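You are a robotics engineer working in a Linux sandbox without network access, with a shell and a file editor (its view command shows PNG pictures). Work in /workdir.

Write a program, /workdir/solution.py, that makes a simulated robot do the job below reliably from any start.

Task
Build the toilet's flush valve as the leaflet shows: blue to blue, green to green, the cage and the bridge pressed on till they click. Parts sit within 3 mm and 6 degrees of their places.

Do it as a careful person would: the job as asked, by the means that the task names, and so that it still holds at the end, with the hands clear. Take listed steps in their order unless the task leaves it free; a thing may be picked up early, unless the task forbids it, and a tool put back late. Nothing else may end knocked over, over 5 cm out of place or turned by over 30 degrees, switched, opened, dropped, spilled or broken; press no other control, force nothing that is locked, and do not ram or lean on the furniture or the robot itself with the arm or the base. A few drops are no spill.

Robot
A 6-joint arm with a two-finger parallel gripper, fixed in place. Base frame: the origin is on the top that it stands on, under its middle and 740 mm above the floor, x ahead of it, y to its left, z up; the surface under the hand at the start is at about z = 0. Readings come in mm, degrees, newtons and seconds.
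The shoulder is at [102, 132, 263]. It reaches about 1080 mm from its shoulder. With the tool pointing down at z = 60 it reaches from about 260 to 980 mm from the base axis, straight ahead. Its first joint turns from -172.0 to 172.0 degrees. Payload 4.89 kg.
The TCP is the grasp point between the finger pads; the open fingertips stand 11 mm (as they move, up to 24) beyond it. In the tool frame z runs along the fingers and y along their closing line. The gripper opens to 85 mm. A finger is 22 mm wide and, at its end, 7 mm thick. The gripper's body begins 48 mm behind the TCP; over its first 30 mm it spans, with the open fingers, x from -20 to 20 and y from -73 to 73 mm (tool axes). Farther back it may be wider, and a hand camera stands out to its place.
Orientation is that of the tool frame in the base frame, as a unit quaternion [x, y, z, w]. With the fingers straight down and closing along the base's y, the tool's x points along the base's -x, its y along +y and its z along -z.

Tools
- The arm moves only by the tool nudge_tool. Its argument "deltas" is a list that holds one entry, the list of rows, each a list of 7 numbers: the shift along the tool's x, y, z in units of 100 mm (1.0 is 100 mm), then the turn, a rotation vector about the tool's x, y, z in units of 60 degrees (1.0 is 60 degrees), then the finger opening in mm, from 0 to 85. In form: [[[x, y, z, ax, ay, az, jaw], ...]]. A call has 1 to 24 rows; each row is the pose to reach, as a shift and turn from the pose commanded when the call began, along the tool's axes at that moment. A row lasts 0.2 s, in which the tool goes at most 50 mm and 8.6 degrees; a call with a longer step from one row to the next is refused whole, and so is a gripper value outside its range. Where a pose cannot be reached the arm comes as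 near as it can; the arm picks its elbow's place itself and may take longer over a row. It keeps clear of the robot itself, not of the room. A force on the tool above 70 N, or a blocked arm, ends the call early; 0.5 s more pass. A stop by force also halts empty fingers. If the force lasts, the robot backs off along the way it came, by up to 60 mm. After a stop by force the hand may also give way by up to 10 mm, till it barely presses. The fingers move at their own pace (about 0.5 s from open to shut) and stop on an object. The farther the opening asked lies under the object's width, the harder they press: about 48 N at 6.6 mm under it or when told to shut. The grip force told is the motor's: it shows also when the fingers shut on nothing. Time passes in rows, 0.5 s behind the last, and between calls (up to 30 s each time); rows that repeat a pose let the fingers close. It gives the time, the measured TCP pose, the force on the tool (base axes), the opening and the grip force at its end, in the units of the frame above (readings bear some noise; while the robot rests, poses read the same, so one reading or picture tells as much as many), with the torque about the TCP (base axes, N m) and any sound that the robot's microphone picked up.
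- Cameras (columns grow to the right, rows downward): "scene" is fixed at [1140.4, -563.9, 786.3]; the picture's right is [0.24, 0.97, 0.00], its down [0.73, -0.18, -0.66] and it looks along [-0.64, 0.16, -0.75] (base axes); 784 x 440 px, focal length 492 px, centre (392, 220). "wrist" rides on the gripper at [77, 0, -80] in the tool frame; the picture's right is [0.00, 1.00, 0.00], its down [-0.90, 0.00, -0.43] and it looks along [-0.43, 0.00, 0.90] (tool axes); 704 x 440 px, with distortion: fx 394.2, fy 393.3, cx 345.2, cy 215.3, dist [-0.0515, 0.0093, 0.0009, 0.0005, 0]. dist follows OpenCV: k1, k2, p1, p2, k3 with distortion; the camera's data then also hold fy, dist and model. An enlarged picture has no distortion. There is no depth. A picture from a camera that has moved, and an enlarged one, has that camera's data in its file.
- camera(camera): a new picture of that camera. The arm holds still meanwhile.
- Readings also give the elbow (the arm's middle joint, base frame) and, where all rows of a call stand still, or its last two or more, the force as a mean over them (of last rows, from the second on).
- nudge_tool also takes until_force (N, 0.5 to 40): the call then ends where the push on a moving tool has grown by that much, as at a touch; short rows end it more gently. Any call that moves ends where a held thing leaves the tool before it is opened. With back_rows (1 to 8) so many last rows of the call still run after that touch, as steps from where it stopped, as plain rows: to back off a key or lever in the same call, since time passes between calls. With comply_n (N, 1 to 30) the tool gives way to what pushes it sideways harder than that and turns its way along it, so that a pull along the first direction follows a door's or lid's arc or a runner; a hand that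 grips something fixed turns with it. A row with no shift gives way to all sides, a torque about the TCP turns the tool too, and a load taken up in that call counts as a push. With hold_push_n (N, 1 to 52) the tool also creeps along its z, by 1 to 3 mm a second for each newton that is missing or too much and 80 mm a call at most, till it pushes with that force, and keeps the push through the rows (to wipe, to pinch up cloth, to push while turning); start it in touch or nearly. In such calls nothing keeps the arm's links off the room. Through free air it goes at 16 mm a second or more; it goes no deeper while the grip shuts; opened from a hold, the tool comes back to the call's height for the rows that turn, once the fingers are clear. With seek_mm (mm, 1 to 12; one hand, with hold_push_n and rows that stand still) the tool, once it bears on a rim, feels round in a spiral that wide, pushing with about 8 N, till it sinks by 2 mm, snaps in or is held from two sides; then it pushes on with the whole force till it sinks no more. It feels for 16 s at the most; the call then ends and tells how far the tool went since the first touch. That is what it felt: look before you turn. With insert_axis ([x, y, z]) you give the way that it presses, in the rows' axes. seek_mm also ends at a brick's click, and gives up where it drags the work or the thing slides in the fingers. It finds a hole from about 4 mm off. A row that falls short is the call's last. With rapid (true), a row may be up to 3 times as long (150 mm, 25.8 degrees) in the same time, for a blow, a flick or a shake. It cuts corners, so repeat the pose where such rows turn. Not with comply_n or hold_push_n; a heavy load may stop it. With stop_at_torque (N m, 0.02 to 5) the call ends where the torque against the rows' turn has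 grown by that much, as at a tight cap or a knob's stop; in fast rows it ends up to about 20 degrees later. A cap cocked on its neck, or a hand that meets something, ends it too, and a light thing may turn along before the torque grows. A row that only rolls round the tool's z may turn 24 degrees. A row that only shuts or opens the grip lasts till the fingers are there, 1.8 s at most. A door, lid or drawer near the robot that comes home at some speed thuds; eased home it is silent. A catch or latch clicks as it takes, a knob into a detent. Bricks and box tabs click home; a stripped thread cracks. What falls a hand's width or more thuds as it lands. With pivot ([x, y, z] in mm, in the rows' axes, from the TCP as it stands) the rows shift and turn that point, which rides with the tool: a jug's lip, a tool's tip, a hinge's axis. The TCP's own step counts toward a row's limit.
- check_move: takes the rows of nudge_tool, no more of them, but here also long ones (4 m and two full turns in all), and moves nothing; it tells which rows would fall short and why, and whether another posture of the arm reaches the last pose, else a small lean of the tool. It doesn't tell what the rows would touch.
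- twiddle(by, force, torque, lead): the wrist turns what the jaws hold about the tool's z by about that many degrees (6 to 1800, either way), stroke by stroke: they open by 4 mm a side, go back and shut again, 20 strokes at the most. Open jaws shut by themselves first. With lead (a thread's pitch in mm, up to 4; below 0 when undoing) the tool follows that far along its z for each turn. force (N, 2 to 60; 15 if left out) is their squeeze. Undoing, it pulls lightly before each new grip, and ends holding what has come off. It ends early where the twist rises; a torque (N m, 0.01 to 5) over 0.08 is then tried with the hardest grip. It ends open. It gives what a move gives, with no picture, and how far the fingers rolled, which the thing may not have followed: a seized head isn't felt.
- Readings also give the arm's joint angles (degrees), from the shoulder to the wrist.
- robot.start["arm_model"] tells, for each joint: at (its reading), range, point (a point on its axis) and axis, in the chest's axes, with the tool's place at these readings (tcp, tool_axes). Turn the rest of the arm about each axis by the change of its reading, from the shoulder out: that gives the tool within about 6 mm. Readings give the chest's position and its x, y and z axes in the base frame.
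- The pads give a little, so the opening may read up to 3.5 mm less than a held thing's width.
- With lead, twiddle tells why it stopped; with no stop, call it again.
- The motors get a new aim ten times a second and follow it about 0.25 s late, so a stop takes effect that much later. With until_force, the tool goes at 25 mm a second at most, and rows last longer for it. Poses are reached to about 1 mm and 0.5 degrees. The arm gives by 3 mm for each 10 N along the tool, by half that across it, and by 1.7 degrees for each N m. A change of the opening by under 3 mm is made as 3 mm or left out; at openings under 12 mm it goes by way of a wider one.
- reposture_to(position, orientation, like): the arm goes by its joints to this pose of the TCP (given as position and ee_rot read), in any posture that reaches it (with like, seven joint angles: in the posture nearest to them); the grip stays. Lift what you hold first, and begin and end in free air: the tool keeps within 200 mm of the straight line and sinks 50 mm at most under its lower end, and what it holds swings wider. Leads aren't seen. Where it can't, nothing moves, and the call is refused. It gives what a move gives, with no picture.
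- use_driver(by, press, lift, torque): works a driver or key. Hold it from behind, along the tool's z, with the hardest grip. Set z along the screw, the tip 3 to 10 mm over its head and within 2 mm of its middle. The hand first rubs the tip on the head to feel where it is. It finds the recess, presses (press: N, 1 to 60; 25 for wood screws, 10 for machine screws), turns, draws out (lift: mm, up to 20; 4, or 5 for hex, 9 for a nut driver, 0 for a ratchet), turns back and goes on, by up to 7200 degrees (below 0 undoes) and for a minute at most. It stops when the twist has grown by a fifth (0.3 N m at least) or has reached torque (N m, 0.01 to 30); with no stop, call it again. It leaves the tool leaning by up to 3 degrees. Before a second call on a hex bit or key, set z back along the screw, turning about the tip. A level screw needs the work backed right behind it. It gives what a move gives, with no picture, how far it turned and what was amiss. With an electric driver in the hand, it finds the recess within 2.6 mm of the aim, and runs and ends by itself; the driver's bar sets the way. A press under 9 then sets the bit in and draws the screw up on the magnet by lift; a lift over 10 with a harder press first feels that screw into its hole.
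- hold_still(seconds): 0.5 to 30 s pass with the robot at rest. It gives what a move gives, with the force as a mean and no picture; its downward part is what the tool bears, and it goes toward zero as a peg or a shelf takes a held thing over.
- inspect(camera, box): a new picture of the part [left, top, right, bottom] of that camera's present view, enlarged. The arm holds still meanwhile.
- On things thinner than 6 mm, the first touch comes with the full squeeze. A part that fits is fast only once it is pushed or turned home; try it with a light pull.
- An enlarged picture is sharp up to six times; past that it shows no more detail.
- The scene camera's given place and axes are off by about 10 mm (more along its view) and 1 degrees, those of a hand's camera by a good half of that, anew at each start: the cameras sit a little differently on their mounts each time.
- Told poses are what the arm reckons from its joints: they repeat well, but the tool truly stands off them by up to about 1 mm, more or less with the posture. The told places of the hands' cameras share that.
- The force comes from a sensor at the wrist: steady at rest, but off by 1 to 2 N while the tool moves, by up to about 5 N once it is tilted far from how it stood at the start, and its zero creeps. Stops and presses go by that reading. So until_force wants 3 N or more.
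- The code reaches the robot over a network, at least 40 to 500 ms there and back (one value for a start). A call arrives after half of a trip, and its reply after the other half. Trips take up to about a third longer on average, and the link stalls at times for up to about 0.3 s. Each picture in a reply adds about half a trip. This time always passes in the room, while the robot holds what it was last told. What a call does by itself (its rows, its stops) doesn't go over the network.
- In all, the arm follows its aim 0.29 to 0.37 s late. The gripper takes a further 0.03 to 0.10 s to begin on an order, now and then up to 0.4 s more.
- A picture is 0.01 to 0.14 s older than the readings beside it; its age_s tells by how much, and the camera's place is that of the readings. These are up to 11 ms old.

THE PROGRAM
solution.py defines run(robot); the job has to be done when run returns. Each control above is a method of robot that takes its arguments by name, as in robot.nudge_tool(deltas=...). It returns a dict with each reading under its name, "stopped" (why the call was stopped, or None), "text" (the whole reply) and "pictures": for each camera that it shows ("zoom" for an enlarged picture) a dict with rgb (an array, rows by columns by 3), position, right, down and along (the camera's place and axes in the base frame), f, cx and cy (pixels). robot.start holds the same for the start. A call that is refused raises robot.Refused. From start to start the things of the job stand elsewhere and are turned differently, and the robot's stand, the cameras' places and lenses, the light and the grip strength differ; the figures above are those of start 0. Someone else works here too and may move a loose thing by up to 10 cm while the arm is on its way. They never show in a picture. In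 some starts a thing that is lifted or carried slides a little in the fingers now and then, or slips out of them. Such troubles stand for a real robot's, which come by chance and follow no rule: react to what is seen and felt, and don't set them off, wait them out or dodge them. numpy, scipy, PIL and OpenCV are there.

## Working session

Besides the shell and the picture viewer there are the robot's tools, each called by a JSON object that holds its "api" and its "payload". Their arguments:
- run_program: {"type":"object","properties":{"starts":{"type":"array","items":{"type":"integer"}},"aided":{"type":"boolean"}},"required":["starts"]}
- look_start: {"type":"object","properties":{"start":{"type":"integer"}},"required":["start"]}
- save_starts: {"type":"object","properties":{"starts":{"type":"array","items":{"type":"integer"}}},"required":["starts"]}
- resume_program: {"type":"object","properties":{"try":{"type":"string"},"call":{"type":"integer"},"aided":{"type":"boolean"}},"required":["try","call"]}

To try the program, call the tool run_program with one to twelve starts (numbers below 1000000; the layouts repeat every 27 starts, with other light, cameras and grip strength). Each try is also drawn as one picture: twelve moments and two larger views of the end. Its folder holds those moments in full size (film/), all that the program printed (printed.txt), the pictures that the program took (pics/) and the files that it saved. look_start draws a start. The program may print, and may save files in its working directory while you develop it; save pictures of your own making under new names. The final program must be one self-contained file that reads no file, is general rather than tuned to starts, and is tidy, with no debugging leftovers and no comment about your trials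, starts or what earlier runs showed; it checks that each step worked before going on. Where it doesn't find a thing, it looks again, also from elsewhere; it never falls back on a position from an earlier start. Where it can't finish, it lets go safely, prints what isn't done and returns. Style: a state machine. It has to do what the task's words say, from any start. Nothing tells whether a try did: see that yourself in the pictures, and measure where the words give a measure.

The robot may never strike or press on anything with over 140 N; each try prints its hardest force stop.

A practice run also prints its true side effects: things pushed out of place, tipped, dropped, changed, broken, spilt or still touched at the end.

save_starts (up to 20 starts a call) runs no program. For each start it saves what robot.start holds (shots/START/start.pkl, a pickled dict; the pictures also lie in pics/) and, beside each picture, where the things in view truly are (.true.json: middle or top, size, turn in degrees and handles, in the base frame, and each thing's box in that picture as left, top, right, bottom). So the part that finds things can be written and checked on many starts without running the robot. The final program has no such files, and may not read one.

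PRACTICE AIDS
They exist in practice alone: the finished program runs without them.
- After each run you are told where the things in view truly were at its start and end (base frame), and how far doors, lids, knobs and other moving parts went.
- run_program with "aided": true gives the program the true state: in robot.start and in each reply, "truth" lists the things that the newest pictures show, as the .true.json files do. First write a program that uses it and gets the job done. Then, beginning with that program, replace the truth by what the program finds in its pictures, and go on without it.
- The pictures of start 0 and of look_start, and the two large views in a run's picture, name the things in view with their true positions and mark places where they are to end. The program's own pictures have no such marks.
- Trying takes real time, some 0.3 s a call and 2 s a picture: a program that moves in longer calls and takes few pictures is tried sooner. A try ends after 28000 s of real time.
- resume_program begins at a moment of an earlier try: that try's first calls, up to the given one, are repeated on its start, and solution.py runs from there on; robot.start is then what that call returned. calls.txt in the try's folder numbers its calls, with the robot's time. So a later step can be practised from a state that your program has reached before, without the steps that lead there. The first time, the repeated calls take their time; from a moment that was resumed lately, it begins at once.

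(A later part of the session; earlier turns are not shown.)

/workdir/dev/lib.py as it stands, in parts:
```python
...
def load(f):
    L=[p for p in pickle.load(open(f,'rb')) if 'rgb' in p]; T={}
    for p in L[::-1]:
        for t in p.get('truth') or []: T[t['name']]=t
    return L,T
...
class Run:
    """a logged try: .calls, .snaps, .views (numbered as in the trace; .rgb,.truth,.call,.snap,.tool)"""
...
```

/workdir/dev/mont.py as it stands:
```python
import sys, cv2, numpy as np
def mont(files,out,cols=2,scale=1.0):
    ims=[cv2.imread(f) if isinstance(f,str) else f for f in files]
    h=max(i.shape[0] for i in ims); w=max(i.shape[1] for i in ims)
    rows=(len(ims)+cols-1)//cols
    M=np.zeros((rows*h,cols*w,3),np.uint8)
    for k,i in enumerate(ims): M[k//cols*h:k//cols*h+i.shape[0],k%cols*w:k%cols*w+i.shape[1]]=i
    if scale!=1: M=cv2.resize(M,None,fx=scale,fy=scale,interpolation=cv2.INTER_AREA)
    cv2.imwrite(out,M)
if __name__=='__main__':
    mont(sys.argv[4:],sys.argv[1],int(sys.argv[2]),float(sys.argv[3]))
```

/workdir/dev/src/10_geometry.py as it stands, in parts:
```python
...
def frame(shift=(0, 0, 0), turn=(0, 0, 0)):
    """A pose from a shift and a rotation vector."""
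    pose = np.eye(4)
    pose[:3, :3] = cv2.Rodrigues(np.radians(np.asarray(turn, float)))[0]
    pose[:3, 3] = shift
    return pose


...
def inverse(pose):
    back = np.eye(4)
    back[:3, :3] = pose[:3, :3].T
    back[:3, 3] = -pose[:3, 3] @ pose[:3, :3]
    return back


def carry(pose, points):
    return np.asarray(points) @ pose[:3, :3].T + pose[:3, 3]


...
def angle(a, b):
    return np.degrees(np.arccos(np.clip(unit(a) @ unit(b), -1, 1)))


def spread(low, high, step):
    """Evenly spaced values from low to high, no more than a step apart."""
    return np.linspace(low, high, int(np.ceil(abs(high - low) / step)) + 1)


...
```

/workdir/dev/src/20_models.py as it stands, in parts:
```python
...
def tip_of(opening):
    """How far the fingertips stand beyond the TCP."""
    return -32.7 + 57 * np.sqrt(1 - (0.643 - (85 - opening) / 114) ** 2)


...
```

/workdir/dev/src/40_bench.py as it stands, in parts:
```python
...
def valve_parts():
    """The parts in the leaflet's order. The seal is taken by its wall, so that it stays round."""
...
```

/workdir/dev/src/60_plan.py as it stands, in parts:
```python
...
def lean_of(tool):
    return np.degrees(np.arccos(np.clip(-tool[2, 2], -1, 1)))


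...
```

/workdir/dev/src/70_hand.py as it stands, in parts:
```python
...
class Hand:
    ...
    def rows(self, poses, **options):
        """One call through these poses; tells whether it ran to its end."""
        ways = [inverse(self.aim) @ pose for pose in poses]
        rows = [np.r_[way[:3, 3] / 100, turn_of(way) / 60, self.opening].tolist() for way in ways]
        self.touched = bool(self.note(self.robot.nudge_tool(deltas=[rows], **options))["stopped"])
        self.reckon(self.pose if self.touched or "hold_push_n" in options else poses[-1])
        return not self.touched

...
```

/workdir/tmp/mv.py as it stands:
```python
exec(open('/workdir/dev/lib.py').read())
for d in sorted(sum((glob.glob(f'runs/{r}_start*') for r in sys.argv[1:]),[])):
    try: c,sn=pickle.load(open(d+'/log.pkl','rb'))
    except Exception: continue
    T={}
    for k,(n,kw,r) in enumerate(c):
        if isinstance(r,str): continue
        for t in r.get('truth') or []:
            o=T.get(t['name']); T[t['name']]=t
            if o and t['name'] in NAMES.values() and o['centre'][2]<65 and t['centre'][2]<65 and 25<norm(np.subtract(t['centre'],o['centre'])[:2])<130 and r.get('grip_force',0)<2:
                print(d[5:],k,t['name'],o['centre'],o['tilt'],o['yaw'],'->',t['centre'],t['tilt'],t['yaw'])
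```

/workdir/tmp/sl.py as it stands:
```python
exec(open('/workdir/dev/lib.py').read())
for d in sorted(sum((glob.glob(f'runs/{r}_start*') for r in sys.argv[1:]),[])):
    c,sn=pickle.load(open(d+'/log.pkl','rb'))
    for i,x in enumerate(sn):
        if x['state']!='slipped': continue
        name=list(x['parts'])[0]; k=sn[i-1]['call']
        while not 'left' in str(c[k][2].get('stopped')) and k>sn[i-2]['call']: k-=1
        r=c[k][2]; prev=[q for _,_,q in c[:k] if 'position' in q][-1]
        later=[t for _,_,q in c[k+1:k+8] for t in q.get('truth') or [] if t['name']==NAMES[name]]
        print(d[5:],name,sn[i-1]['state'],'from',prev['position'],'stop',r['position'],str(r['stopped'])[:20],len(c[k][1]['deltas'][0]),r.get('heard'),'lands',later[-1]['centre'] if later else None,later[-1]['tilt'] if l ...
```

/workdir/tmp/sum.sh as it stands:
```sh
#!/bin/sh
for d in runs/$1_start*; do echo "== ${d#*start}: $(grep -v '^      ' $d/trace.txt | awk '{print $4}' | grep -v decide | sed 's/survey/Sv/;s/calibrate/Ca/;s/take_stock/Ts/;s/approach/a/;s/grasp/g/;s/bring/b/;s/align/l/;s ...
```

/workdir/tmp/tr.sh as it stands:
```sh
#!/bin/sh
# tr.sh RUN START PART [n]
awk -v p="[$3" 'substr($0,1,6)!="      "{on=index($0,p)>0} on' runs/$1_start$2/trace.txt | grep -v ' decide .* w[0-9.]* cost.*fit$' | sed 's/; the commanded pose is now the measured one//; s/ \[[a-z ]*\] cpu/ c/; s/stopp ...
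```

```bash
cd /workdir; sh tmp/tr.sh 021 55 "green button" 40; echo; sh tmp/tr.sh 021 58 "green button" 40; echo; sh tmp/tr.sh 021 58 "seal" 20;  echo; sh tmp/tr.sh 021 33 "blue float" 30
```

```text
 389.4 #142 v38 tick_off c0 at [168.5, -498.3, 262.0] w34.8
 389.4 #142 v38 decide c3 at [168.5, -498.3, 262.0] w34.8 cost31 lean0 open40.6 
 396.4 #144 v39 approach c1 at [298.7, -833.5, 126.6] w40.8 cost30 lean0 open40.6 
      track green button share1.00 [-0.1, -0.1, -0.5] mark0.67
 406.7 #147 v39 grasp c0 at [297.7, -833.6, 152.2] w18.8
 406.7 #147 v39 decide c0 at [297.7, -833.6, 152.2] w18.8 cost30 lean0 open40.6 
 411.0 #148 v39 bring c0 at [146.1, -560.4, 218.5] w18.8 cost13 lean0 open26.6 fit
 411.0 #149 v40 align c1 at [146.2, -560.2, 218.3] w18.8 cost10 lean0 open26.6 fit
      held [0.1, 0.0, 0.1] [-0.0, 0.2, -0.0] share1.00 mark0.72
      track base share0.90 [0.1, -0.0, -0.0] mark0.75 fresh
 415.8 #150 v40 insert c0 at [145.7, -560.9, 172.8] w18.8
      #150 row 18: the force on the tool changed by as much as was asked; the commanded po | None F[0.7, 0.2, -1.1]
 417.5 #151 v40 stuck c0 at [145.9, -560.7, 202.1] w18.8
 417.5 #152 v41 align c1 at [146.4, -560.2, 201.9] w18.8 cost10 lean0 open26.6 fit
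      held [0.1, 0.0, 0.0] [0.0, -0.0, -0.0] share1.00 mark0.73
      track base share0.85 [0.3, 0.3, -0.0] mark0.74 fresh
 422.1 #153 v41 insert c0 at [145.6, -559.8, 164.8] w18.8
 425.3 #156 v42 release c0 at [145.8, -559.7, 204.5] w26.8
      under share0.79 mark0.66
 427.4 #158 v43 check c1 at [148.1, -556.0, 265.7] w26.8
      track base share0.97 [-0.4, 0.1, 0.0] mark0.78 fresh
      off [-0.0, -0.1, -2.0] tilt1.1 r0.57 base0.67

 418.4 #154 v40 tick_off c0 at [554.3, -395.7, 261.1] w34.7
 418.4 #154 v40 decide c3 at [554.3, -395.7, 261.1] w34.7 cost30 lean0 open40.6 
 425.0 #156 v41 approach c1 at [341.1, -338.7, 127.7] w41.0 cost29 lean0 open40.6 
      track green button share1.00 [0.6, 0.2, 0.9] mark0.64
 435.9 #159 v41 grasp c0 at [340.6, -338.7, 152.5] w18.7
 435.9 #159 v41 decide c0 at [340.6, -338.7, 152.5] w18.7 cost29 lean0 open40.6 
 439.2 #160 v41 bring c0 at [520.2, -453.9, 218.9] w18.7 cost11 lean0 open26.6 fit
 439.2 #161 v42 align c1 at [520.1, -453.8, 218.9] w18.7 cost10 lean0 open26.6 fit
      held [0.2, 0.0, 0.1] [-0.1, 0.3, 0.0] share1.00 mark0.72
      track base share0.79 [0.3, -0.4, -0.0] mark0.76 fresh
 444.6 #162 v42 insert c0 at [520.8, -454.1, 164.9] w18.7
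 447.9 #165 v43 release c0 at [520.8, -454.4, 204.6] w26.9
      under share0.77 mark0.75
 450.0 #167 v44 check c1 at [520.8, -453.5, 264.3] w26.9
      track base share0.90 [-0.3, 0.2, 0.0] mark0.77 fresh
      off [-0.1, -0.0, 4.4] tilt2.3 r0.60 base0.66
 458.3 #170 v44 press c0 at [520.2, -453.8, 210.1] w0.0
      #169 row 3: the force on the tool changed by as much as was asked; the commanded pos | None F[-0.3, 0.8, 0.3]
 458.3 #170 v44 decide c0 at [520.2, -453.8, 210.1] w0.0 cost6 lean0 openNone 
 462.9 #172 v45 check c1 at [521.0, -453.9, 264.2] w0.0
      track base share0.99 [0.5, -0.4, -0.0] mark0.70 fresh
      off [-0.1, 0.1, -1.9] tilt0.8 r0.56 base0.61

   0.0 #1 v0 survey c3 at [572.0, -46.3, 290.8] w85.0
  20.0 #8 v3 calibrate c5 at [544.3, -419.6, 265.6] w85.0
  31.5 #12 v5 take_stock c17 at [351.8, -319.6, 252.6] w85.0
  31.5 #12 v5 decide c5 at [351.8, -319.6, 252.6] w85.0 cost122 lean24 open27.2 
  60.2 #15 v6 approach c1 at [723.7, -697.1, 130.9] w27.3 cost118 lean24 open27.2 
      track seal share0.86 [0.3, -0.1, -0.4] mark0.82
  72.6 #19 v6 grasp c0 at [724.7, -698.6, 133.1] w10.1
  72.6 #19 v6 decide c0 at [724.7, -698.6, 133.1] w10.1 cost118 lean24 open27.2 
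  79.9 #21 v6 bring c0 at [588.7, -144.8, 174.3] w10.1 cost69 lean24 open21.2 
  79.9 #22 v7 align c0 at [589.0, -144.5, 174.6] w10.1 cost19 lean31 open21.2 
      held [3.4, -1.0, -0.3] [-0.1, -7.2, -0.1] share0.66 mark0.72
  88.7 #24 v7 insert c0 at [590.3, -144.0, 30.0] w10.1
      #24 row 14: the force on the tool changed by as much as was asked; the commanded po | None F[-0.6, 0.0, -0.5]
  92.6 #26 v7 release c0 at [590.1, -143.9, 131.7] w21.1
  92.6 #26 v7 decide c1 at [590.1, -143.9, 131.7] w21.1 cost54 lean0 open27.2 
  96.6 #28 v8 approach c0 at [588.5, -132.6, 129.1] w27.3 cost52 lean0 open27.2 
      track seal share1.00 [-0.2, 0.5, 0.3] mark0.85 fresh
 108.9 #32 v8 grasp c0 at [588.1, -132.6, 131.6] w13.3
 108.9 #32 v8 decide c0 at [588.1, -132.6, 131.6] w13.3 cost52 lean0 open27.2 
 115.1 #34 v8 bring c0 at [546.9, -441.7, 173.0] w13.3 cost20 lean0 open21.2 fit

 188.5 #68 v20 tick_off c0 at [273.9, -538.3, 173.2] w34.3
 188.5 #68 v20 decide c2 at [273.9, -538.3, 173.2] w34.3 cost31 lean0 open59 
 194.2 #70 v21 approach c1 at [248.1, -825.5, 124.1] w59.2 cost30 lean0 open59 
      track blue float share1.00 [0.6, -0.1, 0.4] mark0.79 fresh
 205.2 #74 v21 grasp c0 at [249.2, -825.5, 40.2] w59.2
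 208.1 #75 v21 recover c0 at [249.6, -825.0, 188.9] w59.2
 208.1 #75 v21 decide c2 at [249.6, -825.0, 188.9] w59.2 cost31 lean0 open59 
 211.5 #77 v22 approach c1 at [249.3, -825.2, 124.8] w59.2 cost31 lean0 open59 
      track blue float share1.00 [34.1, 44.2, 0.2] mark0.80 fresh
 211.5 #77 v22 decide c2 at [249.3, -825.2, 124.8] w59.2 cost36 lean0 open51 
 217.4 #79 v23 approach c1 at [283.5, -781.1, 125.3] w51.3 cost33 lean0 open59 
      track blue float share1.00 [-0.3, -0.0, -0.6] mark0.78
 231.0 #83 v23 grasp c0 at [283.5, -780.9, 140.9] w37.2
 231.0 #83 v23 decide c0 at [283.5, -780.9, 140.9] w37.2 cost33 lean0 open59 
 234.9 #84 v23 bring c0 at [264.4, -498.0, 181.6] w36.3 cost15 lean0 open45 fit
 234.9 #85 v24 align c1 at [264.4, -498.4, 181.6] w36.3 cost19 lean0 open45 fit
      held [0.1, 0.0, 0.1] [-0.1, 0.1, 0.0] share0.97 mark0.75
      track base share0.56 [0.1, 0.9, 0.0] mark0.73 fresh
 244.8 #87 v24 insert c0 at [264.8, -496.8, 77.8] w36.3
 249.4 #90 v25 release c0 at [265.1, -496.5, 166.2] w45.5
      under share0.33 mark0.70
 251.5 #92 v26 check c1 at [261.7, -475.8, 164.7] w45.5
      track base share0.75 [0.0, -0.1, -0.0] mark0.75 fresh
      off [-0.0, 0.1, 0.8] tilt0.4 r0.72 base0.63
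```

View /workdir/runs/021_start58/film.png

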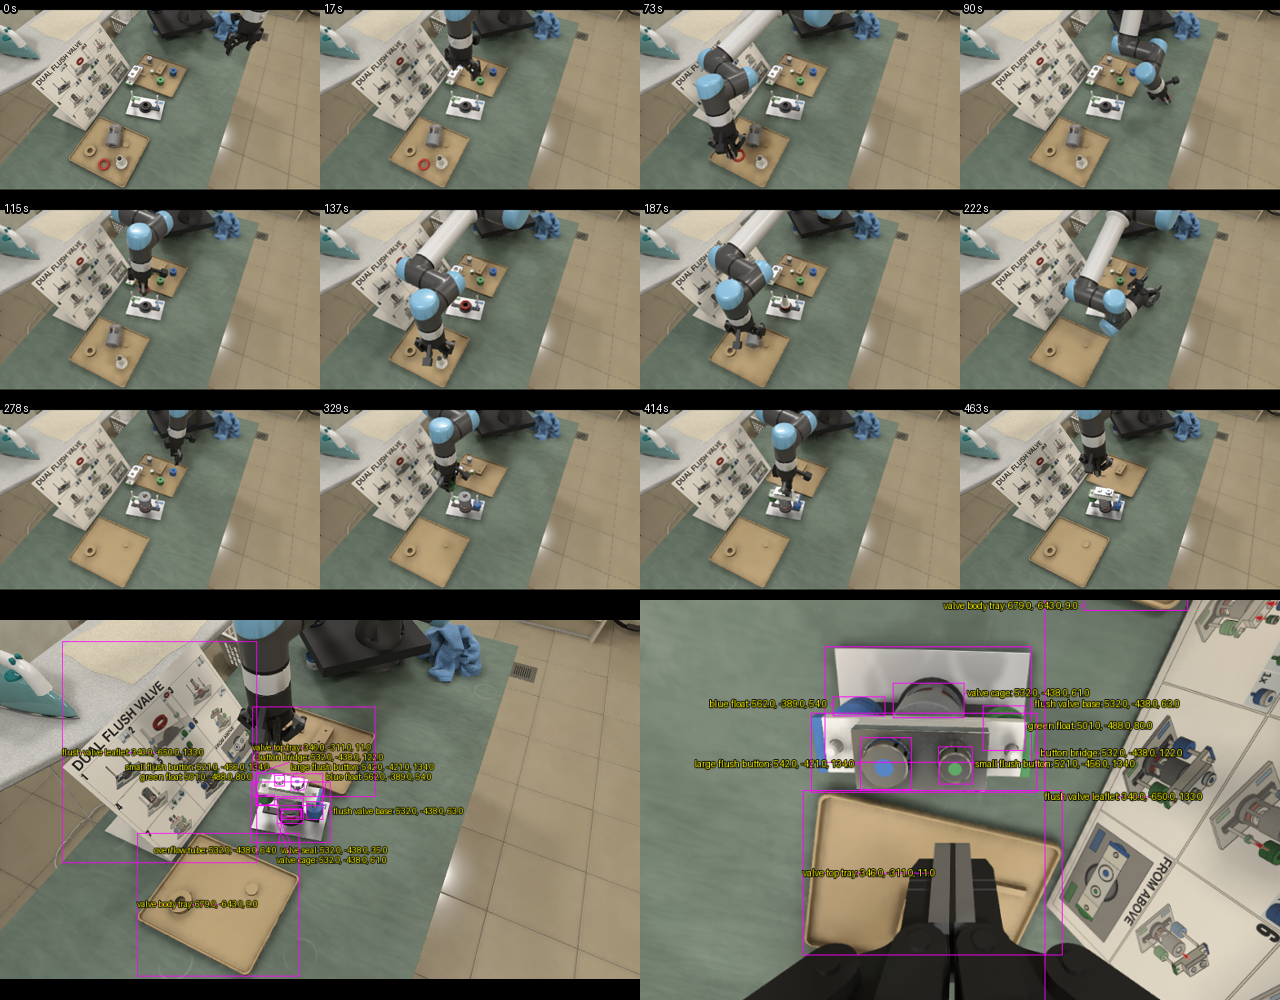

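{"api": "run_program", "payload": {"starts": [121,148,175], "aided": true}}

```text
start 121: the program ran to its end; ended at 551 s after 185 calls; force stops 0; side effects: none; picture: runs/022_start121/film.png
truly, at the start (base frame, mm): flush valve base middle [427.0, -353.0, 63.0], turned 85.0 degrees; valve seal middle [249.0, -306.0, 9.0], turned -82.0 degrees; overflow tube middle [147.0, -337.0, 42.0], turned 136.0 degrees; blue float middle [725.0, -350.0, 18.0], turned 0.0 degrees; green float middle [645.0, -350.0, 18.0], turned 0.0 degrees; large flush button middle [750.0, -194.0, 22.0], turned 163.0 degrees; small flush button middle [642.0, -288.0, 22.0], turned -129.0 degrees; valve cage middle [222.0, -240.0, 47.0], turned 9.0 degrees; button bridge middle [838.0, -213.0, 18.0], turned -82.0 degrees; flush valve leaflet middle [450.0, -30.0, 133.0], turned 0.0 degrees; valve top tray middle [685.0, -275.0, 11.0], turned 0.0 degrees
truly, at the end (base frame, mm): flush valve base middle [427.0, -353.0, 63.0], turned 85.0 degrees; valve seal middle [427.0, -353.0, 35.0], turned -45.0 degrees; overflow tube middle [427.0, -353.0, 64.0], turned 110.0 degrees; blue float middle [422.0, -411.0, 54.0], turned -67.0 degrees; green float middle [433.0, -295.0, 80.0], turned -10.0 degrees; large flush button middle [424.0, -372.0, 134.0], turned -20.0 degrees; small flush button middle [429.0, -333.0, 134.0], turned -150.0 degrees; valve cage middle [427.0, -353.0, 61.0], turned 85.0 degrees; button bridge middle [427.0, -353.0, 122.0], turned 84.0 degrees; flush valve leaflet middle [475.0, -43.0, 133.0], turned 1.0 degrees; valve body tray middle [182.0, -307.0, 9.0], turned 9.0 degrees; valve top tray middle [685.0, -275.0, 11.0],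 turned 0.0 degrees
The valve is built.

start 148: the program ran to its end; ended at 882 s after 251 calls; force stops 0; side effects: none; picture: runs/022_start148/film.png
truly, at the start (base frame, mm): flush valve base middle [427.0, -353.0, 63.0], turned 85.0 degrees; valve seal middle [249.0, -306.0, 9.0], turned -82.0 degrees; overflow tube middle [147.0, -337.0, 42.0], turned 136.0 degrees; blue float middle [725.0, -350.0, 18.0], turned 0.0 degrees; green float middle [645.0, -350.0, 18.0], turned 0.0 degrees; large flush button middle [750.0, -194.0, 22.0], turned 163.0 degrees; small flush button middle [642.0, -288.0, 22.0], turned -129.0 degrees; valve cage middle [222.0, -240.0, 47.0], turned 9.0 degrees; button bridge middle [838.0, -213.0, 18.0], turned -82.0 degrees; flush valve leaflet middle [450.0, -30.0, 133.0], turned 0.0 degrees; valve top tray middle [685.0, -275.0, 11.0], turned 0.0 degrees; valve body tray middle [182.0, -307.0, 9.0], turned 9.0 degrees
truly, at the end (base frame, mm): flush valve base middle [427.0, -353.0, 63.0], turned 85.0 degrees; valve seal middle [428.0, -353.0, 35.0], turned -65.0 degrees; overflow tube middle [427.0, -353.0, 64.0], turned 123.0 degrees; blue float middle [422.0, -410.0, 54.0], turned -74.0 degrees; green float middle [433.0, -296.0, 80.0], turned -8.0 degrees; large flush button middle [424.0, -373.0, 134.0], turned 139.0 degrees; small flush button middle [429.0, -333.0, 134.0], turned -175.0 degrees; valve cage middle [427.0, -353.0, 61.0], turned 66.0 degrees; button bridge middle [427.0, -353.0, 122.0], turned 85.0 degrees; flush valve leaflet middle [471.0, -42.0, 133.0], turned 1.0 degrees; valve body tray middle [182.0, -307.0, 9.0], turned 9.0 degrees; valve top tray middle [685.0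, -275.0, 11.0], turned 0.0 degrees
The valve is built.

start 175: the simulator could not run this start; take another
```

```bash
cd /workdir; sh tmp/sum.sh 022; python3 tmp/sl.py 022; python3 tmp/mv.py 022; sh tmp/tr.sh 022 148 "blue button" 90 | cut -c1-150
```

```text
== 121: Sv Ca Ts a g b l i r + + + + + + a g b l i r a g b l l i r c p c | a g b l i stuck l i stuck r c | finish 
== 148: Sv Ca Ts a g b l i r + + + + + a g recover a a g b l i stuck l i r p c | a g b l i r a g b l i r a g b l i r a g slipped S a g slipped S a g b l i r + + finish 
022_start148 blue button grasp from [470.2, -212.2, 33.0] stop [470.7, -212.6, 106.4] stopped in row 9: th 13 None lands [297.0, -195.0, 14.0] 90
022_start148 blue button grasp from [304.6, -181.1, 34.8] stop [304.6, -181.0, 71.3] stopped in row 5: th 13 None lands [315.0, -163.0, 18.0] 180
022_start148 119 button bridge [838.0, -213.0, 18.0] 0 -82.0 -> [892.0, -157.0, 18.0] 0 -81.0
022_start148 190 large flush button [489.0, -219.0, 13.0] 90 -91.0 -> [364.0, -219.0, 14.0] 87 156.0
022_start148 191 large flush button [364.0, -219.0, 14.0] 87 156.0 -> [297.0, -195.0, 14.0] 90 168.0
022_start148 201 large flush button [296.0, -195.0, 13.0] 90 168.0 -> [315.0, -163.0, 18.0] 180 -154.0
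 445.0 #146 v37 tick_off c0 at [447.6, -333.3, 242.9] w0.0
 445.0 #146 v37 decide c12 at [447.6, -333.3, 242.9] w0.0 cost129 lean41 open48.7 
 461.5 #148 v38 approach c2 at [761.3, -190.5, 129.4] w48.8 cost138 lean45 open40.7 
      track blue button share1.00 [-0.6, 0.1, -0.5] mark0.69
 476.0 #152 v38 grasp c0 at [760.8, -187.6, 132.3] w26.9
 476.0 #152 v38 decide c0 at [760.8, -187.6, 132.3] w26.9 cost138 lean45 open40.7 
 484.6 #154 v38 bring c1 at [497.0, -217.0, 185.9] w26.9 cost88 lean45 open34.7 
 484.6 #155 v39 align c0 at [497.3, -217.9, 185.7] w26.9 cost23 lean44 open34.7 
      held [-1.4, -0.4, 1.3] [-0.5, 1.5, 0.0] share1.00 mark0.69
 494.8 #157 v39 insert c0 at [498.4, -217.6, 27.0] w26.9
 499.2 #159 v39 release c0 at [498.2, -217.2, 129.6] w34.9
 499.2 #159 v39 decide c24 at [498.2, -217.2, 129.6] w34.9 cost167 lean0 open48.7 
 527.9 #161 v40 approach c1 at [480.5, -217.9, 126.0] w48.8 cost158 lean0 open48.7 
      track blue button share1.00 [0.5, 2.1, 2.2] mark0.49 fresh
 541.2 #165 v40 grasp c0 at [480.5, -215.2, 134.7] w26.9
 541.2 #165 v40 decide c0 at [480.5, -215.2, 134.7] w26.9 cost158 lean0 open48.7 
 543.8 #166 v40 bring c0 at [480.5, -217.9, 189.7] w26.9 cost147 lean0 open34.7 
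 543.8 #167 v41 align c0 at [480.7, -218.1, 189.5] w26.9 cost13 lean2 open34.7 
      held [-3.5, -0.3, -0.9] [-0.2, 1.6, -0.0] share1.00 mark0.61
 553.8 #169 v41 insert c0 at [478.6, -217.6, 32.1] w26.9
 558.2 #171 v41 release c0 at [478.5, -217.3, 128.0] w34.9
 558.2 #171 v41 decide c21 at [478.5, -217.3, 128.0] w34.9 cost178 lean0 open48.7 
 581.3 #173 v42 approach c1 at [480.7, -218.3, 126.0] w48.8 cost182 lean0 open48.7 
      track blue button share1.00 [-0.5, -3.4, 1.2] mark0.48 fresh
 595.4 #177 v42 grasp c0 at [479.2, -220.7, 130.1] w26.4
 595.4 #177 v42 decide c0 at [479.2, -220.7, 130.1] w26.4 cost182 lean0 open48.7 
 598.1 #178 v42 bring c0 at [480.1, -217.6, 185.2] w26.4 cost167 lean0 open34.7 
 598.1 #179 v43 align c0 at [480.4, -217.5, 185.1] w26.4 cost13 lean2 open34.7 
      held [-3.2, -0.2, -0.8] [-0.1, 1.6, -0.0] share1.00 mark0.62
 608.0 #181 v43 insert c0 at [479.4, -218.0, 27.3] w26.4
 612.2 #183 v43 release c0 at [478.9, -217.5, 127.8] w34.3
 612.2 #183 v43 decide c22 at [478.9, -217.5, 127.8] w34.3 cost179 lean18 open48.7 
 643.3 #186 v44 approach c22 at [467.6, -213.1, 133.9] w48.5 cost171 lean20 open48.7 
      track blue button share1.00 [1.1, -0.2, 0.3] mark0.69 fresh
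 676.5 #190 v44 grasp c0 at [470.7, -212.6, 106.4] w21.6
      #190 row 9: the held thing left the tool | None F[-0.7, 0.3, 0.9]
 679.8 #192 v44 slipped c0 at [470.6, -212.7, 133.9] w34.3
 679.8 #192 v44 decide c0 at [470.6, -212.7, 133.9] w34.3 cost171 lean20 open48.7 
 684.5 #194 v45 search c1 at [488.5, -164.9, 265.1] w34.3
 684.5 #194 v45 decide c5 at [488.5, -164.9, 265.1] w34.3 cost181 lean20 open48.7 
 699.8 #197 v46 approach c1 at [306.2, -181.1, 133.7] w48.5 cost188 lean20 open40.7 
      track blue button share1.00 [-1.0, -0.4, -1.9] mark0.67
 711.6 #201 v46 grasp c0 at [304.6, -181.0, 71.3] w20.7
      #201 row 5: the held thing left the tool | None F[0.7, -0.1, 0.0]
 715.6 #203 v46 slipped c0 at [304.4, -180.7, 134.0] w34.9
 715.6 #203 v46 decide c0 at [304.4, -180.7, 134.0] w34.9 cost188 lean20 open40.7 
 719.9 #205 v47 search c1 at [299.9, -195.4, 270.6] w34.9
 719.9 #205 v47 decide c8 at [299.9, -195.4, 270.6] w34.9 cost199 lean42 open48.7 
 739.2 #208 v48 approach c1 at [327.6, -170.7, 130.6] w48.8 cost199 lean45 open48.7 
      track blue button share0.92 [-0.2, -0.3, -0.2] mark0.69
 753.9 #212 v48 grasp c0 at [328.4, -168.7, 133.2] w26.9
 753.9 #212 v48 decide c0 at [328.4, -168.7, 133.2] w26.9 cost199 lean45 open48.7 
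 762.9 #214 v48 bring c1 at [497.2, -223.5, 187.6] w26.9 cost142 lean45 open34.7 
 762.9 #215 v49 align c0 at [497.3, -223.8, 187.5] w26.9 cost24 lean45 open34.7 
      held [0.0, -0.1, 0.1] [0.2, -0.0, 0.0] share1.00 mark0.61
 773.3 #217 v49 insert c0 at [497.6, -223.5, 28.8] w26.9
      #217 row 16: the force on the tool changed by as much as was asked; the commanded po | None F[-0.2, 1.7, 2.3]
 777.6 #219 v49 release c0 at [497.7, -223.8, 129.1] w34.9
 777.6 #219 v49 decide c21 at [497.7, -223.8, 129.1] w34.9 cost113 lean20 open48.7 
 805.0 #222 v50 approach c1 at [468.2, -207.1, 129.0] w48.8 cost115 lean21 open48.7 
      track blue button share1.00 [0.6, 0.3, -0.3] mark0.56 fresh
 818.6 #226 v50 grasp c0 at [468.0, -206.1, 133.4] w26.9
 818.6 #226 v50 decide c0 at [468.0, -206.1, 133.4] w26.9 cost115 lean21 open48.7 
 825.9 #228 v50 bring c0 at [532.7, -354.0, 200.0] w26.9 cost71 lean70 open34.7 fit
 831.6 #231 v51 align c1 at [440.3, -369.9, 186.5] w26.9 cost67 lean70 open34.7 fit
      held [0.1, -0.1, -0.0] [0.3, 0.2, 0.0] share1.00 mark0.64
      track base share0.44 [0.3, -0.4, 0.0] mark0.68 fresh
 831.6 #232 v52 align c0 at [441.0, -370.5, 186.4] w26.9 cost66 lean70 open34.7 fit
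      held [-0.0, -0.0, -0.0] [0.2, 0.1, 0.0] share0.99 mark0.63
 836.3 #233 v52 insert c0 at [440.0, -369.5, 159.2] w26.9
 840.6 #236 v53 release c0 at [439.9, -369.3, 209.9] w34.9
      under share0.13 mark0.57
 844.5 #238 v54 check c1 at [469.1, -397.7, 247.1] w34.9
      track base share0.97 [-0.1, 0.3, 0.0] mark0.75 fresh
      off [0.0, 0.1, 1.8] tilt0.8 r0.69 base0.65
```

```bash
cd /workdir; cat dev/lib.py | head -80; cat tmp/tt.py; python3 tmp/tt.py 022_start148 "large flush button" 184 228
```

```text
import sys,pickle,glob,time; sys.path.insert(0,'/workdir/dev')
for _f in sorted(glob.glob('/workdir/dev/src/*.py')): exec(compile(open(_f).read(),_f,'exec'))
from mont import mont
np.set_printoptions(precision=2,suppress=True,linewidth=200)
SETS=(0,1,2,3,4,6,8,10,11,13,16,18)
def load(f):
    L=[p for p in pickle.load(open(f,'rb')) if 'rgb' in p]; T={}
    for p in L[::-1]:
        for t in p.get('truth') or []: T[t['name']]=t
    return L,T
def draw(v,things,rgb,k=1,scenery=(),col=(0,0,255)):
    im=cv2.resize(rgb[:,:,::-1],None,fx=k,fy=k,interpolation=cv2.INTER_CUBIC)
    for t in things:
        P,_,_=v.outline(t,list(scenery))
        for p in v.pixels(carry(t.pose,P)): cv2.circle(im,tuple((((p+.5)*k-.5)*16).astype(int)),13,col,-1,cv2.LINE_AA,4)
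    return im
def snap(v,t,mm=16):
    P,Tn,_=v.outline(t,[]); rel=inverse(v.pose)@t.pose; q=carry(rel,P); px=v.project(q); n=unit((v.project(carry(rel,P+.1*Tn))-px)[:,::-1]*(-1,1)); k=v.f/np.median(q[:,2])
    im=cv2.GaussianBlur(v.tone,(0,0),max(1,.4*k)); gx=cv2.Sobel(im,-1,1,0); gy=cv2.Sobel(im,-1,0,1); best=(-1,0,0); g=np.arange(-mm,mm+.1,.8)
    for dx in g:
        q=px[None]+np.stack([dx+0*g,g],1)[:,None]*k
        s=np.minimum(norm(sample(gx,q)*n[None,:,:1]+sample(gy,q)*n[None,:,1:]),.5).mean(1); j=s.argmax()
        if s[j]>best[0]: best=(s[j],dx,g[j])
    return np.array([best[1],best[2],0])
def calibrated(s):
    L,T=load(f'/workdir/runs/008_start{s}/log.pkl'); cam,sc=Camera(),Camera(); V={p['name']:View(p,sc if 'scene' in p['name'] else cam,0,not p['name'].endswith('z')) for p in L}
    for p in L: V[p['name']].rgb=p['rgb']; V[p['name']].jaw=p['grip']
    cam.pose,sc.pose,B=pickle.load(open('/workdir/tmp/cal.pkl','rb'))[s]
    return V,T,Thing(base_shape(),B)
def ortho(v,pose,hx,hy,k,step=20):
    x,y=np.meshgrid(np.arange(-hx,hx,1/k),np.arange(hy,-hy,-1/k)); im=sample(v.rgb,v.pixels(carry(pose,np.dstack([x,y,0*x]))),cv2.INTER_CUBIC)[:,:,::-1].copy()
    for a in range(-300,301,step):
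        for b in range(-300,301,step): cv2.circle(im,(int((a+hx)*k),int((hy-b)*k)),2 if a and b else 3,(0,0,255),-1)
    return im
def fitdims(model,x0,sig,spans,dsig=3.):
    """model(dict)->list of (view,Thing); outlines must keep their point count"""
    keys=list(x0); x=np.array([x0[k] for k in keys],float); xi=x.copy(); s=np.array([sig.get(k,dsig) for k in keys],float)
    for sp in spans:
        obs=[]
        for v,t in model(dict(zip(keys,x))):
            eye=carry(inverse(t.pose),v.pose[:3,3]); A,_=t.shape.outline(eye); P,Tn,_=v.outline(t,getattr(t,'scenery',[]))
            if len(P)<5: obs.append(None); continue
            from scipy.spatial import cKDTree
            idx=cKDTree(A).query(P)[1]; W=carry(t.pose,P); px=v.pixels(W); n=unit((v.pixels(carry(t.pose,P+.1*Tn))-px)[:,::-1]*(-1,1)); mm=np.median(norm(W-v.pose[:3,3]))/v.f
            o,w=v.edges(px,n,max(.9,sp/mm)); obs.append((idx,px,n,o*mm,w/max(sp,mm,.5)**2,mm,len(A)))
        J=[]
        for i in range(len(x)):
            y=x.copy(); y[i]+=1e-3; col=[]
            for (v,t),o in zip(model(dict(zip(keys,y))),obs):
                if o is None: continue
                A,_=t.shape.outline(carry(inverse(t.pose),v.pose[:3,3]))
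                col.append(((v.pixels(carry(t.pose,A[o[0]]))-o[1])*o[2]).sum(1)*o[5]/1e-3 if len(A)==o[6] else 0*o[3])
            J.append(np.concatenate(col))
        J=np.array(J).T; r=np.concatenate([o[3] for o in obs if o]); w=np.concatenate([o[4] for o in obs if o])
        x=x+np.linalg.solve(J.T@(J*w[:,None])+np.diag(1/s**2),J.T@(w*r)-(x-xi)/s**2)
    return dict(zip(keys,x))
def show(d): print({k:round(float(v),2) for k,v in d.items() if k[0]!='_'})
NAMES=dict(zip(['seal','overflow tube','cage','blue float','green float','bridge','blue button','green button','base'],['valve seal','overflow tube','valve cage','blue float','green float','button bridge','large flush button','small flush button','flush valve base']))
class Run:
    """a logged try: .calls, .snaps, .views (numbered as in the trace; .rgb,.truth,.call,.snap,.tool)"""
    def __init__(s,name):
        d=glob.glob(f'/workdir/runs/*{name}')[0] if '/' not in name else name; s.dir=d
        s.calls,s.snaps=pickle.load(open(d+'/log.pkl','rb')); s.cam,s.scam=Camera(),Camera(); s.views=[]; T={}; w=85
        first_call=max([x['call'] for x in s.snaps if x['state']=='survey'])
        start=max(i for i,c in enumerate(s.calls) if c[0]=='camera' and i<=first_call)
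        for i,(n,kw,r) in enumerate(s.calls):
            if isinstance(r,str): continue
            w=r.get('grip_width',w); T=dict(T,**{t['name']:t for t in r.get('truth') or []})
            if n in('inspect','camera') and i>=start:
                p=dict(list(r['pictures'].values())[0]); p['rgb']=cv2.imdecode(p['rgb'],1)
                v=View(p,s.cam if n=='inspect' else s.scam,len(s.views)); v.rgb,v.truth,v.call,v.pic=p['rgb'],T,i,p
                v.snap=next((x for x in s.snaps if x['call']>=i),s.snaps[-1])
                if n=='inspect': v.tool=v.told@inverse(CAMERA); v.hand=[Thing(hand_shape(round(w)),v.tool)]
                s.views.append(v)
        s.cam.pose,s.scam.pose=s.snaps[-1]['cam'],s.snaps[-1]['scam']
    def bench(s,k,before=False):
        """the bench as known after (or before) view k"""
        x=s.views[k].snap
        if before: x=[y for y in s.snaps if y['call']<s.views[k].call][-1]
        b=Bench(); b.wrist_camera,b.scene_camera,b.views,b.settled=s.cam,s.scam,s.views[:k+1],True
import sys,pickle,glob,numpy as np
run,name,a,b=sys.argv[1],sys.argv[2],int(sys.argv[3]),int(sys.argv[4])
calls,snaps=pickle.load(open(glob.glob(f'/workdir/runs/{run}')[0]+'/log.pkl','rb'))
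for i in range(a,b+1):
    n,kw,r=calls[i]
    if isinstance(r,str): print(i,r); continue
    t=[t for t in r.get('truth') or [] if name in t['name']]
    rows=kw.get('deltas',[[]])[0]
    print(i,n[:5],len(rows),{k:v for k,v in kw.items() if k not in('deltas','box','camera')} or '',rows[-1][6] if rows else '',r.get('time_s'),r.get('position',''),r.get('ft_force',''),r.get('grip_width',''),r.get('grip_force',''),str(r.get('stopped') or '')[:40],r.get('heard') or '','|',*[f"{x['centre']} y{x['yaw']} t{x['tilt']}" for x in t])
184 nudge 21  48.7 639.7 [473.9, -215.6, 128.6] [-0.2, 0.6, -0.2] 48.5 0.0   | [488.0, -219.0, 13.0] y-90.0 t90
185 nudge 13  48.7 643.3 [467.3, -212.7, 133.7] [-0.4, 0.1, 0.7] 48.5 0.1   | [488.0, -219.0, 13.0] y-90.0 t90
186 inspe 0   None       | [488.0, -219.0, 13.0] y-90.0 t90
187 nudge 21 {'until_force': 7} 48.7 670.5 [470.3, -212.4, 47.4] [-0.3, 1.3, 1.0] 48.5 0.0   | [488.0, -219.0, 13.0] y-90.0 t90
188 nudge 4 {'until_force': 7} 48.7 672.2 [470.2, -212.3, 33.0] [0.4, 0.3, 0.3] 48.5 0.0   | [488.0, -219.0, 13.0] y-90.0 t90
189 nudge 3  21.7 674.0 [470.2, -212.2, 33.0] [0.4, 0.6, 0.4] 26.9 21.9   | [489.0, -219.0, 13.0] y-91.0 t90
190 nudge 13  21.7 676.5 [470.7, -212.6, 106.4] [-0.7, 0.3, 0.9] 21.6 0.0 stopped in row 9: the held thing left th  | [364.0, -219.0, 14.0] y156.0 t87
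191 nudge 3  34.7 678.3 [470.6, -212.6, 106.3] [-0.4, -0.1, 1.0] 34.3 0.1   | [297.0, -195.0, 14.0] y168.0 t90
192 nudge 3  34.7 679.8 [470.6, -212.7, 133.9] [0.1, -0.1, 0.5] 34.3 0.0   | [297.0, -195.0, 14.0] y168.0 t90
193 nudge 18  34.7 684.5 [488.1, -164.5, 265.1] [0.6, 0.2, -0.1] 34.3 0.0   | [297.0, -195.0, 14.0] y168.0 t90
194 inspe 0   None       | [297.0, -195.0, 14.0] y168.0 t90
195 nudge 21  48.7 696.6 [367.9, -185.4, 166.1] [0.3, 0.6, 0.9] 48.5 0.1   | [297.0, -195.0, 14.0] y168.0 t90
196 nudge 11  48.7 699.8 [306.1, -180.7, 133.8] [0.7, 0.3, 0.6] 48.5 0.0   | [297.0, -195.0, 14.0] y168.0 t90
197 inspe 0   None       | [297.0, -195.0, 14.0] y168.0 t90
198 nudge 21 {'until_force': 7} 40.7 706.4 [304.6, -181.0, 44.2] [1.1, 1.3, 0.9] 40.5 0.0   | [297.0, -195.0, 14.0] y168.0 t90
199 nudge 3 {'until_force': 7} 40.7 708.0 [304.7, -181.1, 34.8] [0.2, 0.7, -0.1] 40.5 0.1   | [297.0, -195.0, 14.0] y168.0 t90
200 nudge 3  21.7 709.8 [304.6, -181.1, 34.8] [0.3, 1.1, 0.5] 26.4 21.7   | [296.0, -195.0, 13.0] y168.0 t90
201 nudge 13  21.7 711.6 [304.6, -181.0, 71.3] [0.7, -0.1, 0.0] 20.7 0.0 stopped in row 5: the held thing left th  | [315.0, -163.0, 18.0] y-154.0 t180
202 nudge 3  34.7 713.4 [304.6, -181.0, 71.3] [0.2, -0.3, -0.4] 34.9 0.1   | [315.0, -163.0, 18.0] y-154.0 t180
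203 nudge 6  34.7 715.6 [304.4, -180.7, 134.0] [0.6, 0.7, 0.4] 34.9 0.0   | [315.0, -163.0, 18.0] y-154.0 t180
204 nudge 16  34.7 719.9 [299.4, -195.3, 270.6] [0.8, 0.6, -0.2] 34.9 0.1   | [315.0, -163.0, 18.0] y-154.0 t180
205 inspe 0   None       | [315.0, -163.0, 18.0] y-154.0 t180
206 nudge 21  48.7 734.9 [320.4, -187.7, 195.4] [0.1, 1.1, 1.1] 48.8 0.0   | [315.0, -163.0, 18.0] y-154.0 t180
207 nudge 17  48.7 739.2 [327.3, -170.1, 130.6] [0.3, 1.0, 0.7] 48.8 0.0   | [315.0, -163.0, 18.0] y-154.0 t180
208 inspe 0   None       | [315.0, -163.0, 18.0] y-154.0 t180
209 nudge 21 {'until_force': 7} 48.7 746.1 [328.5, -169.0, 43.4] [0.2, 1.5, 0.6] 48.8 0.1   | [315.0, -163.0, 18.0] y-154.0 t180
210 nudge 4 {'until_force': 7} 48.7 747.9 [328.4, -169.2, 28.8] [1.0, 1.1, 1.1] 48.8 0.1   | [315.0, -163.0, 18.0] y-154.0 t180
211 nudge 3  21.7 750.3 [328.5, -169.1, 28.9] [0.3, 1.7, 1.1] 26.9 22.0   | [315.0, -163.0, 18.0] y-154.0 t180
212 nudge 13  21.7 753.9 [328.4, -168.7, 133.2] [0.2, 1.1, -0.4] 26.9 21.9   | [315.0, -162.0, 122.0] y-154.0 t180
213 nudge 21  21.7 759.5 [441.0, -212.7, 168.0] [1.2, 1.0, 0.3] 26.9 21.7   | [429.0, -210.0, 154.0] y-30.0 t105
214 nudge 12  21.7 762.9 [497.2, -223.5, 187.6] [0.4, 1.5, 0.1] 26.9 21.2   | [488.0, -218.0, 172.0] y60.0 t90
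215 inspe 0   None       | [488.0, -218.0, 172.0] y60.0 t90
216 nudge 21 {'until_force': 7} 21.7 769.0 [497.4, -223.4, 99.9] [0.7, 1.3, 0.7] 26.9 21.5   | [488.0, -218.0, 85.0] y60.0 t90
217 nudge 16 {'until_force': 7} 21.7 773.3 [497.6, -223.5, 28.8] [-0.2, 1.7, 2.3] 26.9 21.3 stopped in row 16: the force on the tool  | [488.0, -219.0, 13.0] y60.0 t90
218 nudge 3  34.7 775.0 [497.6, -223.5, 28.8] [0.3, 1.2, 1.3] 34.3 0.0   | [488.0, -218.0, 14.0] y60.0 t90
219 nudge 8  34.7 777.6 [497.7, -223.8, 129.1] [1.6, 1.3, 0.2] 34.9 0.0   | [488.0, -218.0, 14.0] y60.0 t90
220 nudge 21  48.7 803.6 [468.9, -206.7, 144.9] [1.0, 0.6, 1.0] 48.8 0.0   | [488.0, -218.0, 14.0] y60.0 t90
221 nudge 2  48.7 805.0 [467.9, -207.1, 128.9] [-0.2, 0.5, 0.7] 48.8 0.1   | [488.0, -218.0, 14.0] y60.0 t90
222 inspe 0   None       | [488.0, -218.0, 14.0] y60.0 t90
223 nudge 21 {'until_force': 7} 48.7 811.5 [468.4, -206.2, 42.8] [0.3, 0.4, 0.8] 48.8 0.0   | [488.0, -218.0, 14.0] y60.0 t90
224 nudge 4 {'until_force': 7} 48.7 813.2 [468.2, -206.3, 28.2] [-0.1, -0.2, 0.6] 48.8 0.1   | [488.0, -218.0, 14.0] y60.0 t90
225 nudge 3  21.7 815.0 [468.1, -206.3, 28.2] [0.3, -0.1, 1.2] 26.9 22.1   | [488.0, -218.0, 13.0] y60.0 t90
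226 nudge 13  21.7 818.6 [468.0, -206.1, 133.4] [-0.4, 0.4, 0.6] 26.9 21.8   | [488.0, -218.0, 119.0] y60.0 t90
227 nudge 21  21.7 823.9 [519.8, -340.8, 198.4] [1.7, 1.6, -0.1] 26.9 22.1   | [508.0, -344.0, 174.0] y132.0 t9
228 nudge 5  21.7 825.9 [532.7, -354.0, 200.0] [1.6, 1.9, -0.1] 26.9 22.2   | [517.0, -357.0, 178.0] y139.0 t1
```

```bash
cd /workdir; sed -n 80,120p dev/lib.py; cat > tmp/h148.py <<'P'
exec(open('/workdir/dev/lib.py').read())
R=Run('022_start148')
part=valve_parts()[6]
for i,x in enumerate(R.snaps):
    if x['state']=='approach' and x['call']>146 and x['call']<230:
        P=x['parts']['blue button']; tool=x['tool']
        if P is None: continue
        h=inverse(P)@tool; zone=carry(inverse(tool)@P,[(0,0,15),(0,0,35)])
        print(x['call'],'mid',carry(P,part.shape.middle),'tilt %.1f'%angle(P[:3,2],Z),'lean %.0f'%lean_of(tool),'pitch %.0f'%lean_of(h),'zone x',zone[:,0],'depth',tip_of(26.7)-zone[:,2],'toolx z %.2f'%tool[2,0])
P
python3 tmp/h148.py
```

```text
        b=Bench(); b.wrist_camera,b.scene_camera,b.views,b.settled=s.cam,s.scam,s.views[:k+1],True
        for p in list(b.parts):
            if p.name in x['parts']: p.pose=x['parts'][p.name]
            else: b.join(p)
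        b.base.pose,b.leaflet.pose=x['base'],x['leaflet']
        for t,P in zip(b.trays,x['trays']):
            t.pose=P
            if P is not None:
                t.shape=max([(b.rating(Thing(h(Shape()),P),[v for v in s.views[:6] if v.hand]),h) for h in (with_body_holders,with_top_holders)],key=first)[1](tray_shape())
        return b
    def moves(s,a,b):
        for i in range(a,b+1):
            n,kw,r=s.calls[i]
            if n=='nudge_tool' and not isinstance(r,str): print(i,r['time_s'],len(kw['deltas'][0]),'jaw',kw['deltas'][0][-1][-1],r['position'],r['ft_force'],'w',r['grip_width'],r['grip_force'],str(r['stopped'])[:30],r.get('heard'))
def crop(v,things,c,r=80,k=3,scenery=(),size=400):
    im=draw(v,things,v.rgb,k,scenery); r=int(r*k); x,y=(v.pixels(np.array(c,float))*k).astype(int)
    im=cv2.copyMakeBorder(im,r,r,r,r,cv2.BORDER_CONSTANT); return cv2.resize(im[max(y,0):y+2*r,max(x,0):x+2*r],(size,size),interpolation=cv2.INTER_AREA)
PARTS=None
def light_bench(s):
    global PARTS
    V,cam,scam,base,leaf,trays,poses=pickle.load(open(f'/workdir/tmp/lb{s}.pkl','rb')); b=Bench(); b.wrist_camera.pose,b.scene_camera.pose,b.base.pose,b.leaflet.pose,b.settled=cam,scam,base,leaf,True
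    PARTS=PARTS or b.parts; b.parts=list(PARTS)
    for k,d in enumerate(V):
        v=View.__new__(View); vars(v).update(d,camera=b.wrist_camera if d['wrist'] else b.scene_camera,number=k,hand=[],slip=Estimate(np.eye(4))); b.views.append(v)
    for t,(P,body) in zip(b.trays,trays): t.pose,t.shape=P,(with_body_holders if body else with_top_holders)(tray_shape())
    for p,P in zip(b.parts,poses): p.set_down(P,0)
    return b
148 mid [ 749.35 -193.35   20.98] tilt 178.4 lean 45 pitch 137 zone x [-3.65 10.09] depth [ 9.18 -5.35] toolx z -0.71
161 mid [ 488.23 -215.85   15.56] tilt 90.0 lean 0 pitch 90 zone x [-10.  10.] depth [7.5 7.5] toolx z -0.00
173 mid [ 487.19 -221.29   14.58] tilt 90.2 lean 0 pitch 90 zone x [-10.  10.] depth [11.5 11.5] toolx z -0.00
186 mid [ 488.76 -218.14   13.68] tilt 92.8 lean 20 pitch 80 zone x [15.85 -3.85] depth [0.03 3.5 ] toolx z 0.22
197 mid [ 296.71 -194.65   14.45] tilt 92.7 lean 20 pitch 80 zone x [12.85 -6.85] depth [0.03 3.5 ] toolx z 0.21
208 mid [ 315.44 -163.     17.6 ] tilt 178.2 lean 45 pitch 137 zone x [-4.09  9.62] depth [ 7.62 -6.94] toolx z -0.71
222 mid [ 488.3  -217.63   13.1 ] tilt 91.4 lean 21 pitch 70 zone x [-18.4   0.4] depth [0.66 7.5 ] toolx z -0.36
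```

```bash
cd /workdir; cat > tmp/depth.py <<'P'
exec(open('/workdir/dev/lib.py').read())
parts={p.name:p for p in valve_parts()}; rows=[]
for d in sorted(glob.glob('/workdir/runs/01[6-9]_*')+glob.glob('/workdir/runs/02*')):
    try: calls,snaps=pickle.load(open(d+'/log.pkl','rb'))
    except Exception: continue
    for i,x in enumerate(snaps[:-1]):
        if x['state']=='grasp' and x['hold'] is not None:
            name=next(iter(x['parts'])); p=parts[name]; h=x['hold']; best=None
            for g in p.grips:
                zone=np.array([(a,0,z) for a in spread(-g.half,g.half,2) for z in spread(g.low,g.high,.5)])
                F=frame(turn=g.turn*Z)
                if abs((F[:3,1]@h[:3,1]))<.9: continue
                q=carry(inverse(h)@F,zone+(0,g.offset,0)); 
                if abs(q[:,1].mean())>6: continue
                dep=tip_of(g.width)-q[:,2]; t=(np.abs(q[:,0])<10)&(dep>0)&(dep<34)
                if t.any(): best=(dep[t].max(),dep[t].mean(),np.hypot(np.ptp(q[t,0]),np.ptp(q[t,2])))
            nxt=[y['state'] for y in snaps[i+1:i+8]]
            out=next((s for s in nxt if s in('slipped','release','put_back')),'?')
            if best: rows.append((name,*best,lean_of(h),out,d[14:]))
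    del calls
for name in parts:
    R=[r for r in rows if r[0]==name]
    print(name,len(R),'min-depth cases:',[(round(r[1],1),round(r[3]),int(r[4]),r[5][:3]) for r in sorted(R,key=lambda r:r[1])[:7]])
    print('    slips',[(round(r[1],1),round(r[3]),int(r[4]),r[6]) for r in R if r[5]=='slipped'])
P
python3 tmp/depth.py 2>&1 | sed 's/np.float64//g'
```

```text
seal 49 min-depth cases: [((3.5), 3, 0, 'rel'), ((3.5), 3, 0, 'rel'), ((3.5), 3, 0, 'sli'), ((3.5), 3, 0, 'rel'), ((3.5), 3, 0, 'rel'), ((3.5), 3, 0, 'rel'), ((3.5), 3, 0, '?')]
    slips [((6.5), 6, 0, '016_start2'), ((3.5), 3, 0, '016_start7')]
overflow tube 38 min-depth cases: [((3.5), 6, 57, 'rel'), ((8.1), 15, 57, 'rel'), ((8.1), 15, 57, 'rel'), ((21.9), 22, 0, 'rel'), ((21.9), 26, 31, 'rel'), ((26.5), 26, 0, 'rel'), ((26.5), 26, 0, 'rel')]
    slips [((26.5), 26, 0, '016_start16')]
cage 44 min-depth cases: [((7.3), 13, 57, 'rel'), ((7.7), 18, 89, 'rel'), ((7.7), 18, 89, 'rel'), ((8.9), 20, 80, 'rel'), ((11.3), 21, 57, 'rel'), ((11.3), 21, 57, 'rel'), ((11.3), 21, 57, 'rel')]
    slips []
blue float 44 min-depth cases: [((11.9), 12, 0, 'rel'), ((11.9), 12, 0, 'rel'), ((14.7), 14, 0, 'rel'), ((14.7), 14, 0, 'rel'), ((14.7), 14, 0, 'rel'), ((14.7), 14, 0, 'rel'), ((14.7), 14, 0, 'rel')]
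    slips []
green float 36 min-depth cases: [((23.1), 23, 7, 'rel'), ((23.1), 23, 0, 'rel'), ((25.9), 26, 0, 'rel'), ((25.9), 26, 0, 'rel'), ((25.9), 26, 0, 'rel'), ((25.9), 26, 0, 'rel'), ((25.9), 26, 0, 'rel')]
    slips []
bridge 42 min-depth cases: [((2.9), 4, 44, 'rel'), ((9.0), 21, 24, 'rel'), ((12.2), 23, 15, 'rel'), ((13.1), 24, 44, 'rel'), ((13.1), 23, 15, 'rel'), ((13.1), 23, 15, 'rel'), ((13.1), 24, 44, 'rel')]
    slips [((30.7), 32, 15, '016_start0')]
blue button 42 min-depth cases: [((3.5), 14, 80, 'sli'), ((3.5), 17, 80, 'sli'), ((5.5), 17, 80, 'rel'), ((7.5), 11, 70, 'rel'), ((7.5), 14, 70, 'rel'), ((7.5), 19, 89, 'rel'), ((7.5), 10, 135, 'rel')]
    slips [((3.5), 14, 80, '022_start148'), ((3.5), 17, 80, '022_start148')]
green button 35 min-depth cases: [((5.5), 10, 57, 'rel'), ((7.5), 20, 105, 'rel'), ((11.5), 11, 0, 'rel'), ((11.5), 11, 0, 'rel'), ((11.5), 11, 0, 'rel'), ((11.5), 11, 0, 'rel'), ((11.5), 11, 0, 'rel')]
    slips []
```

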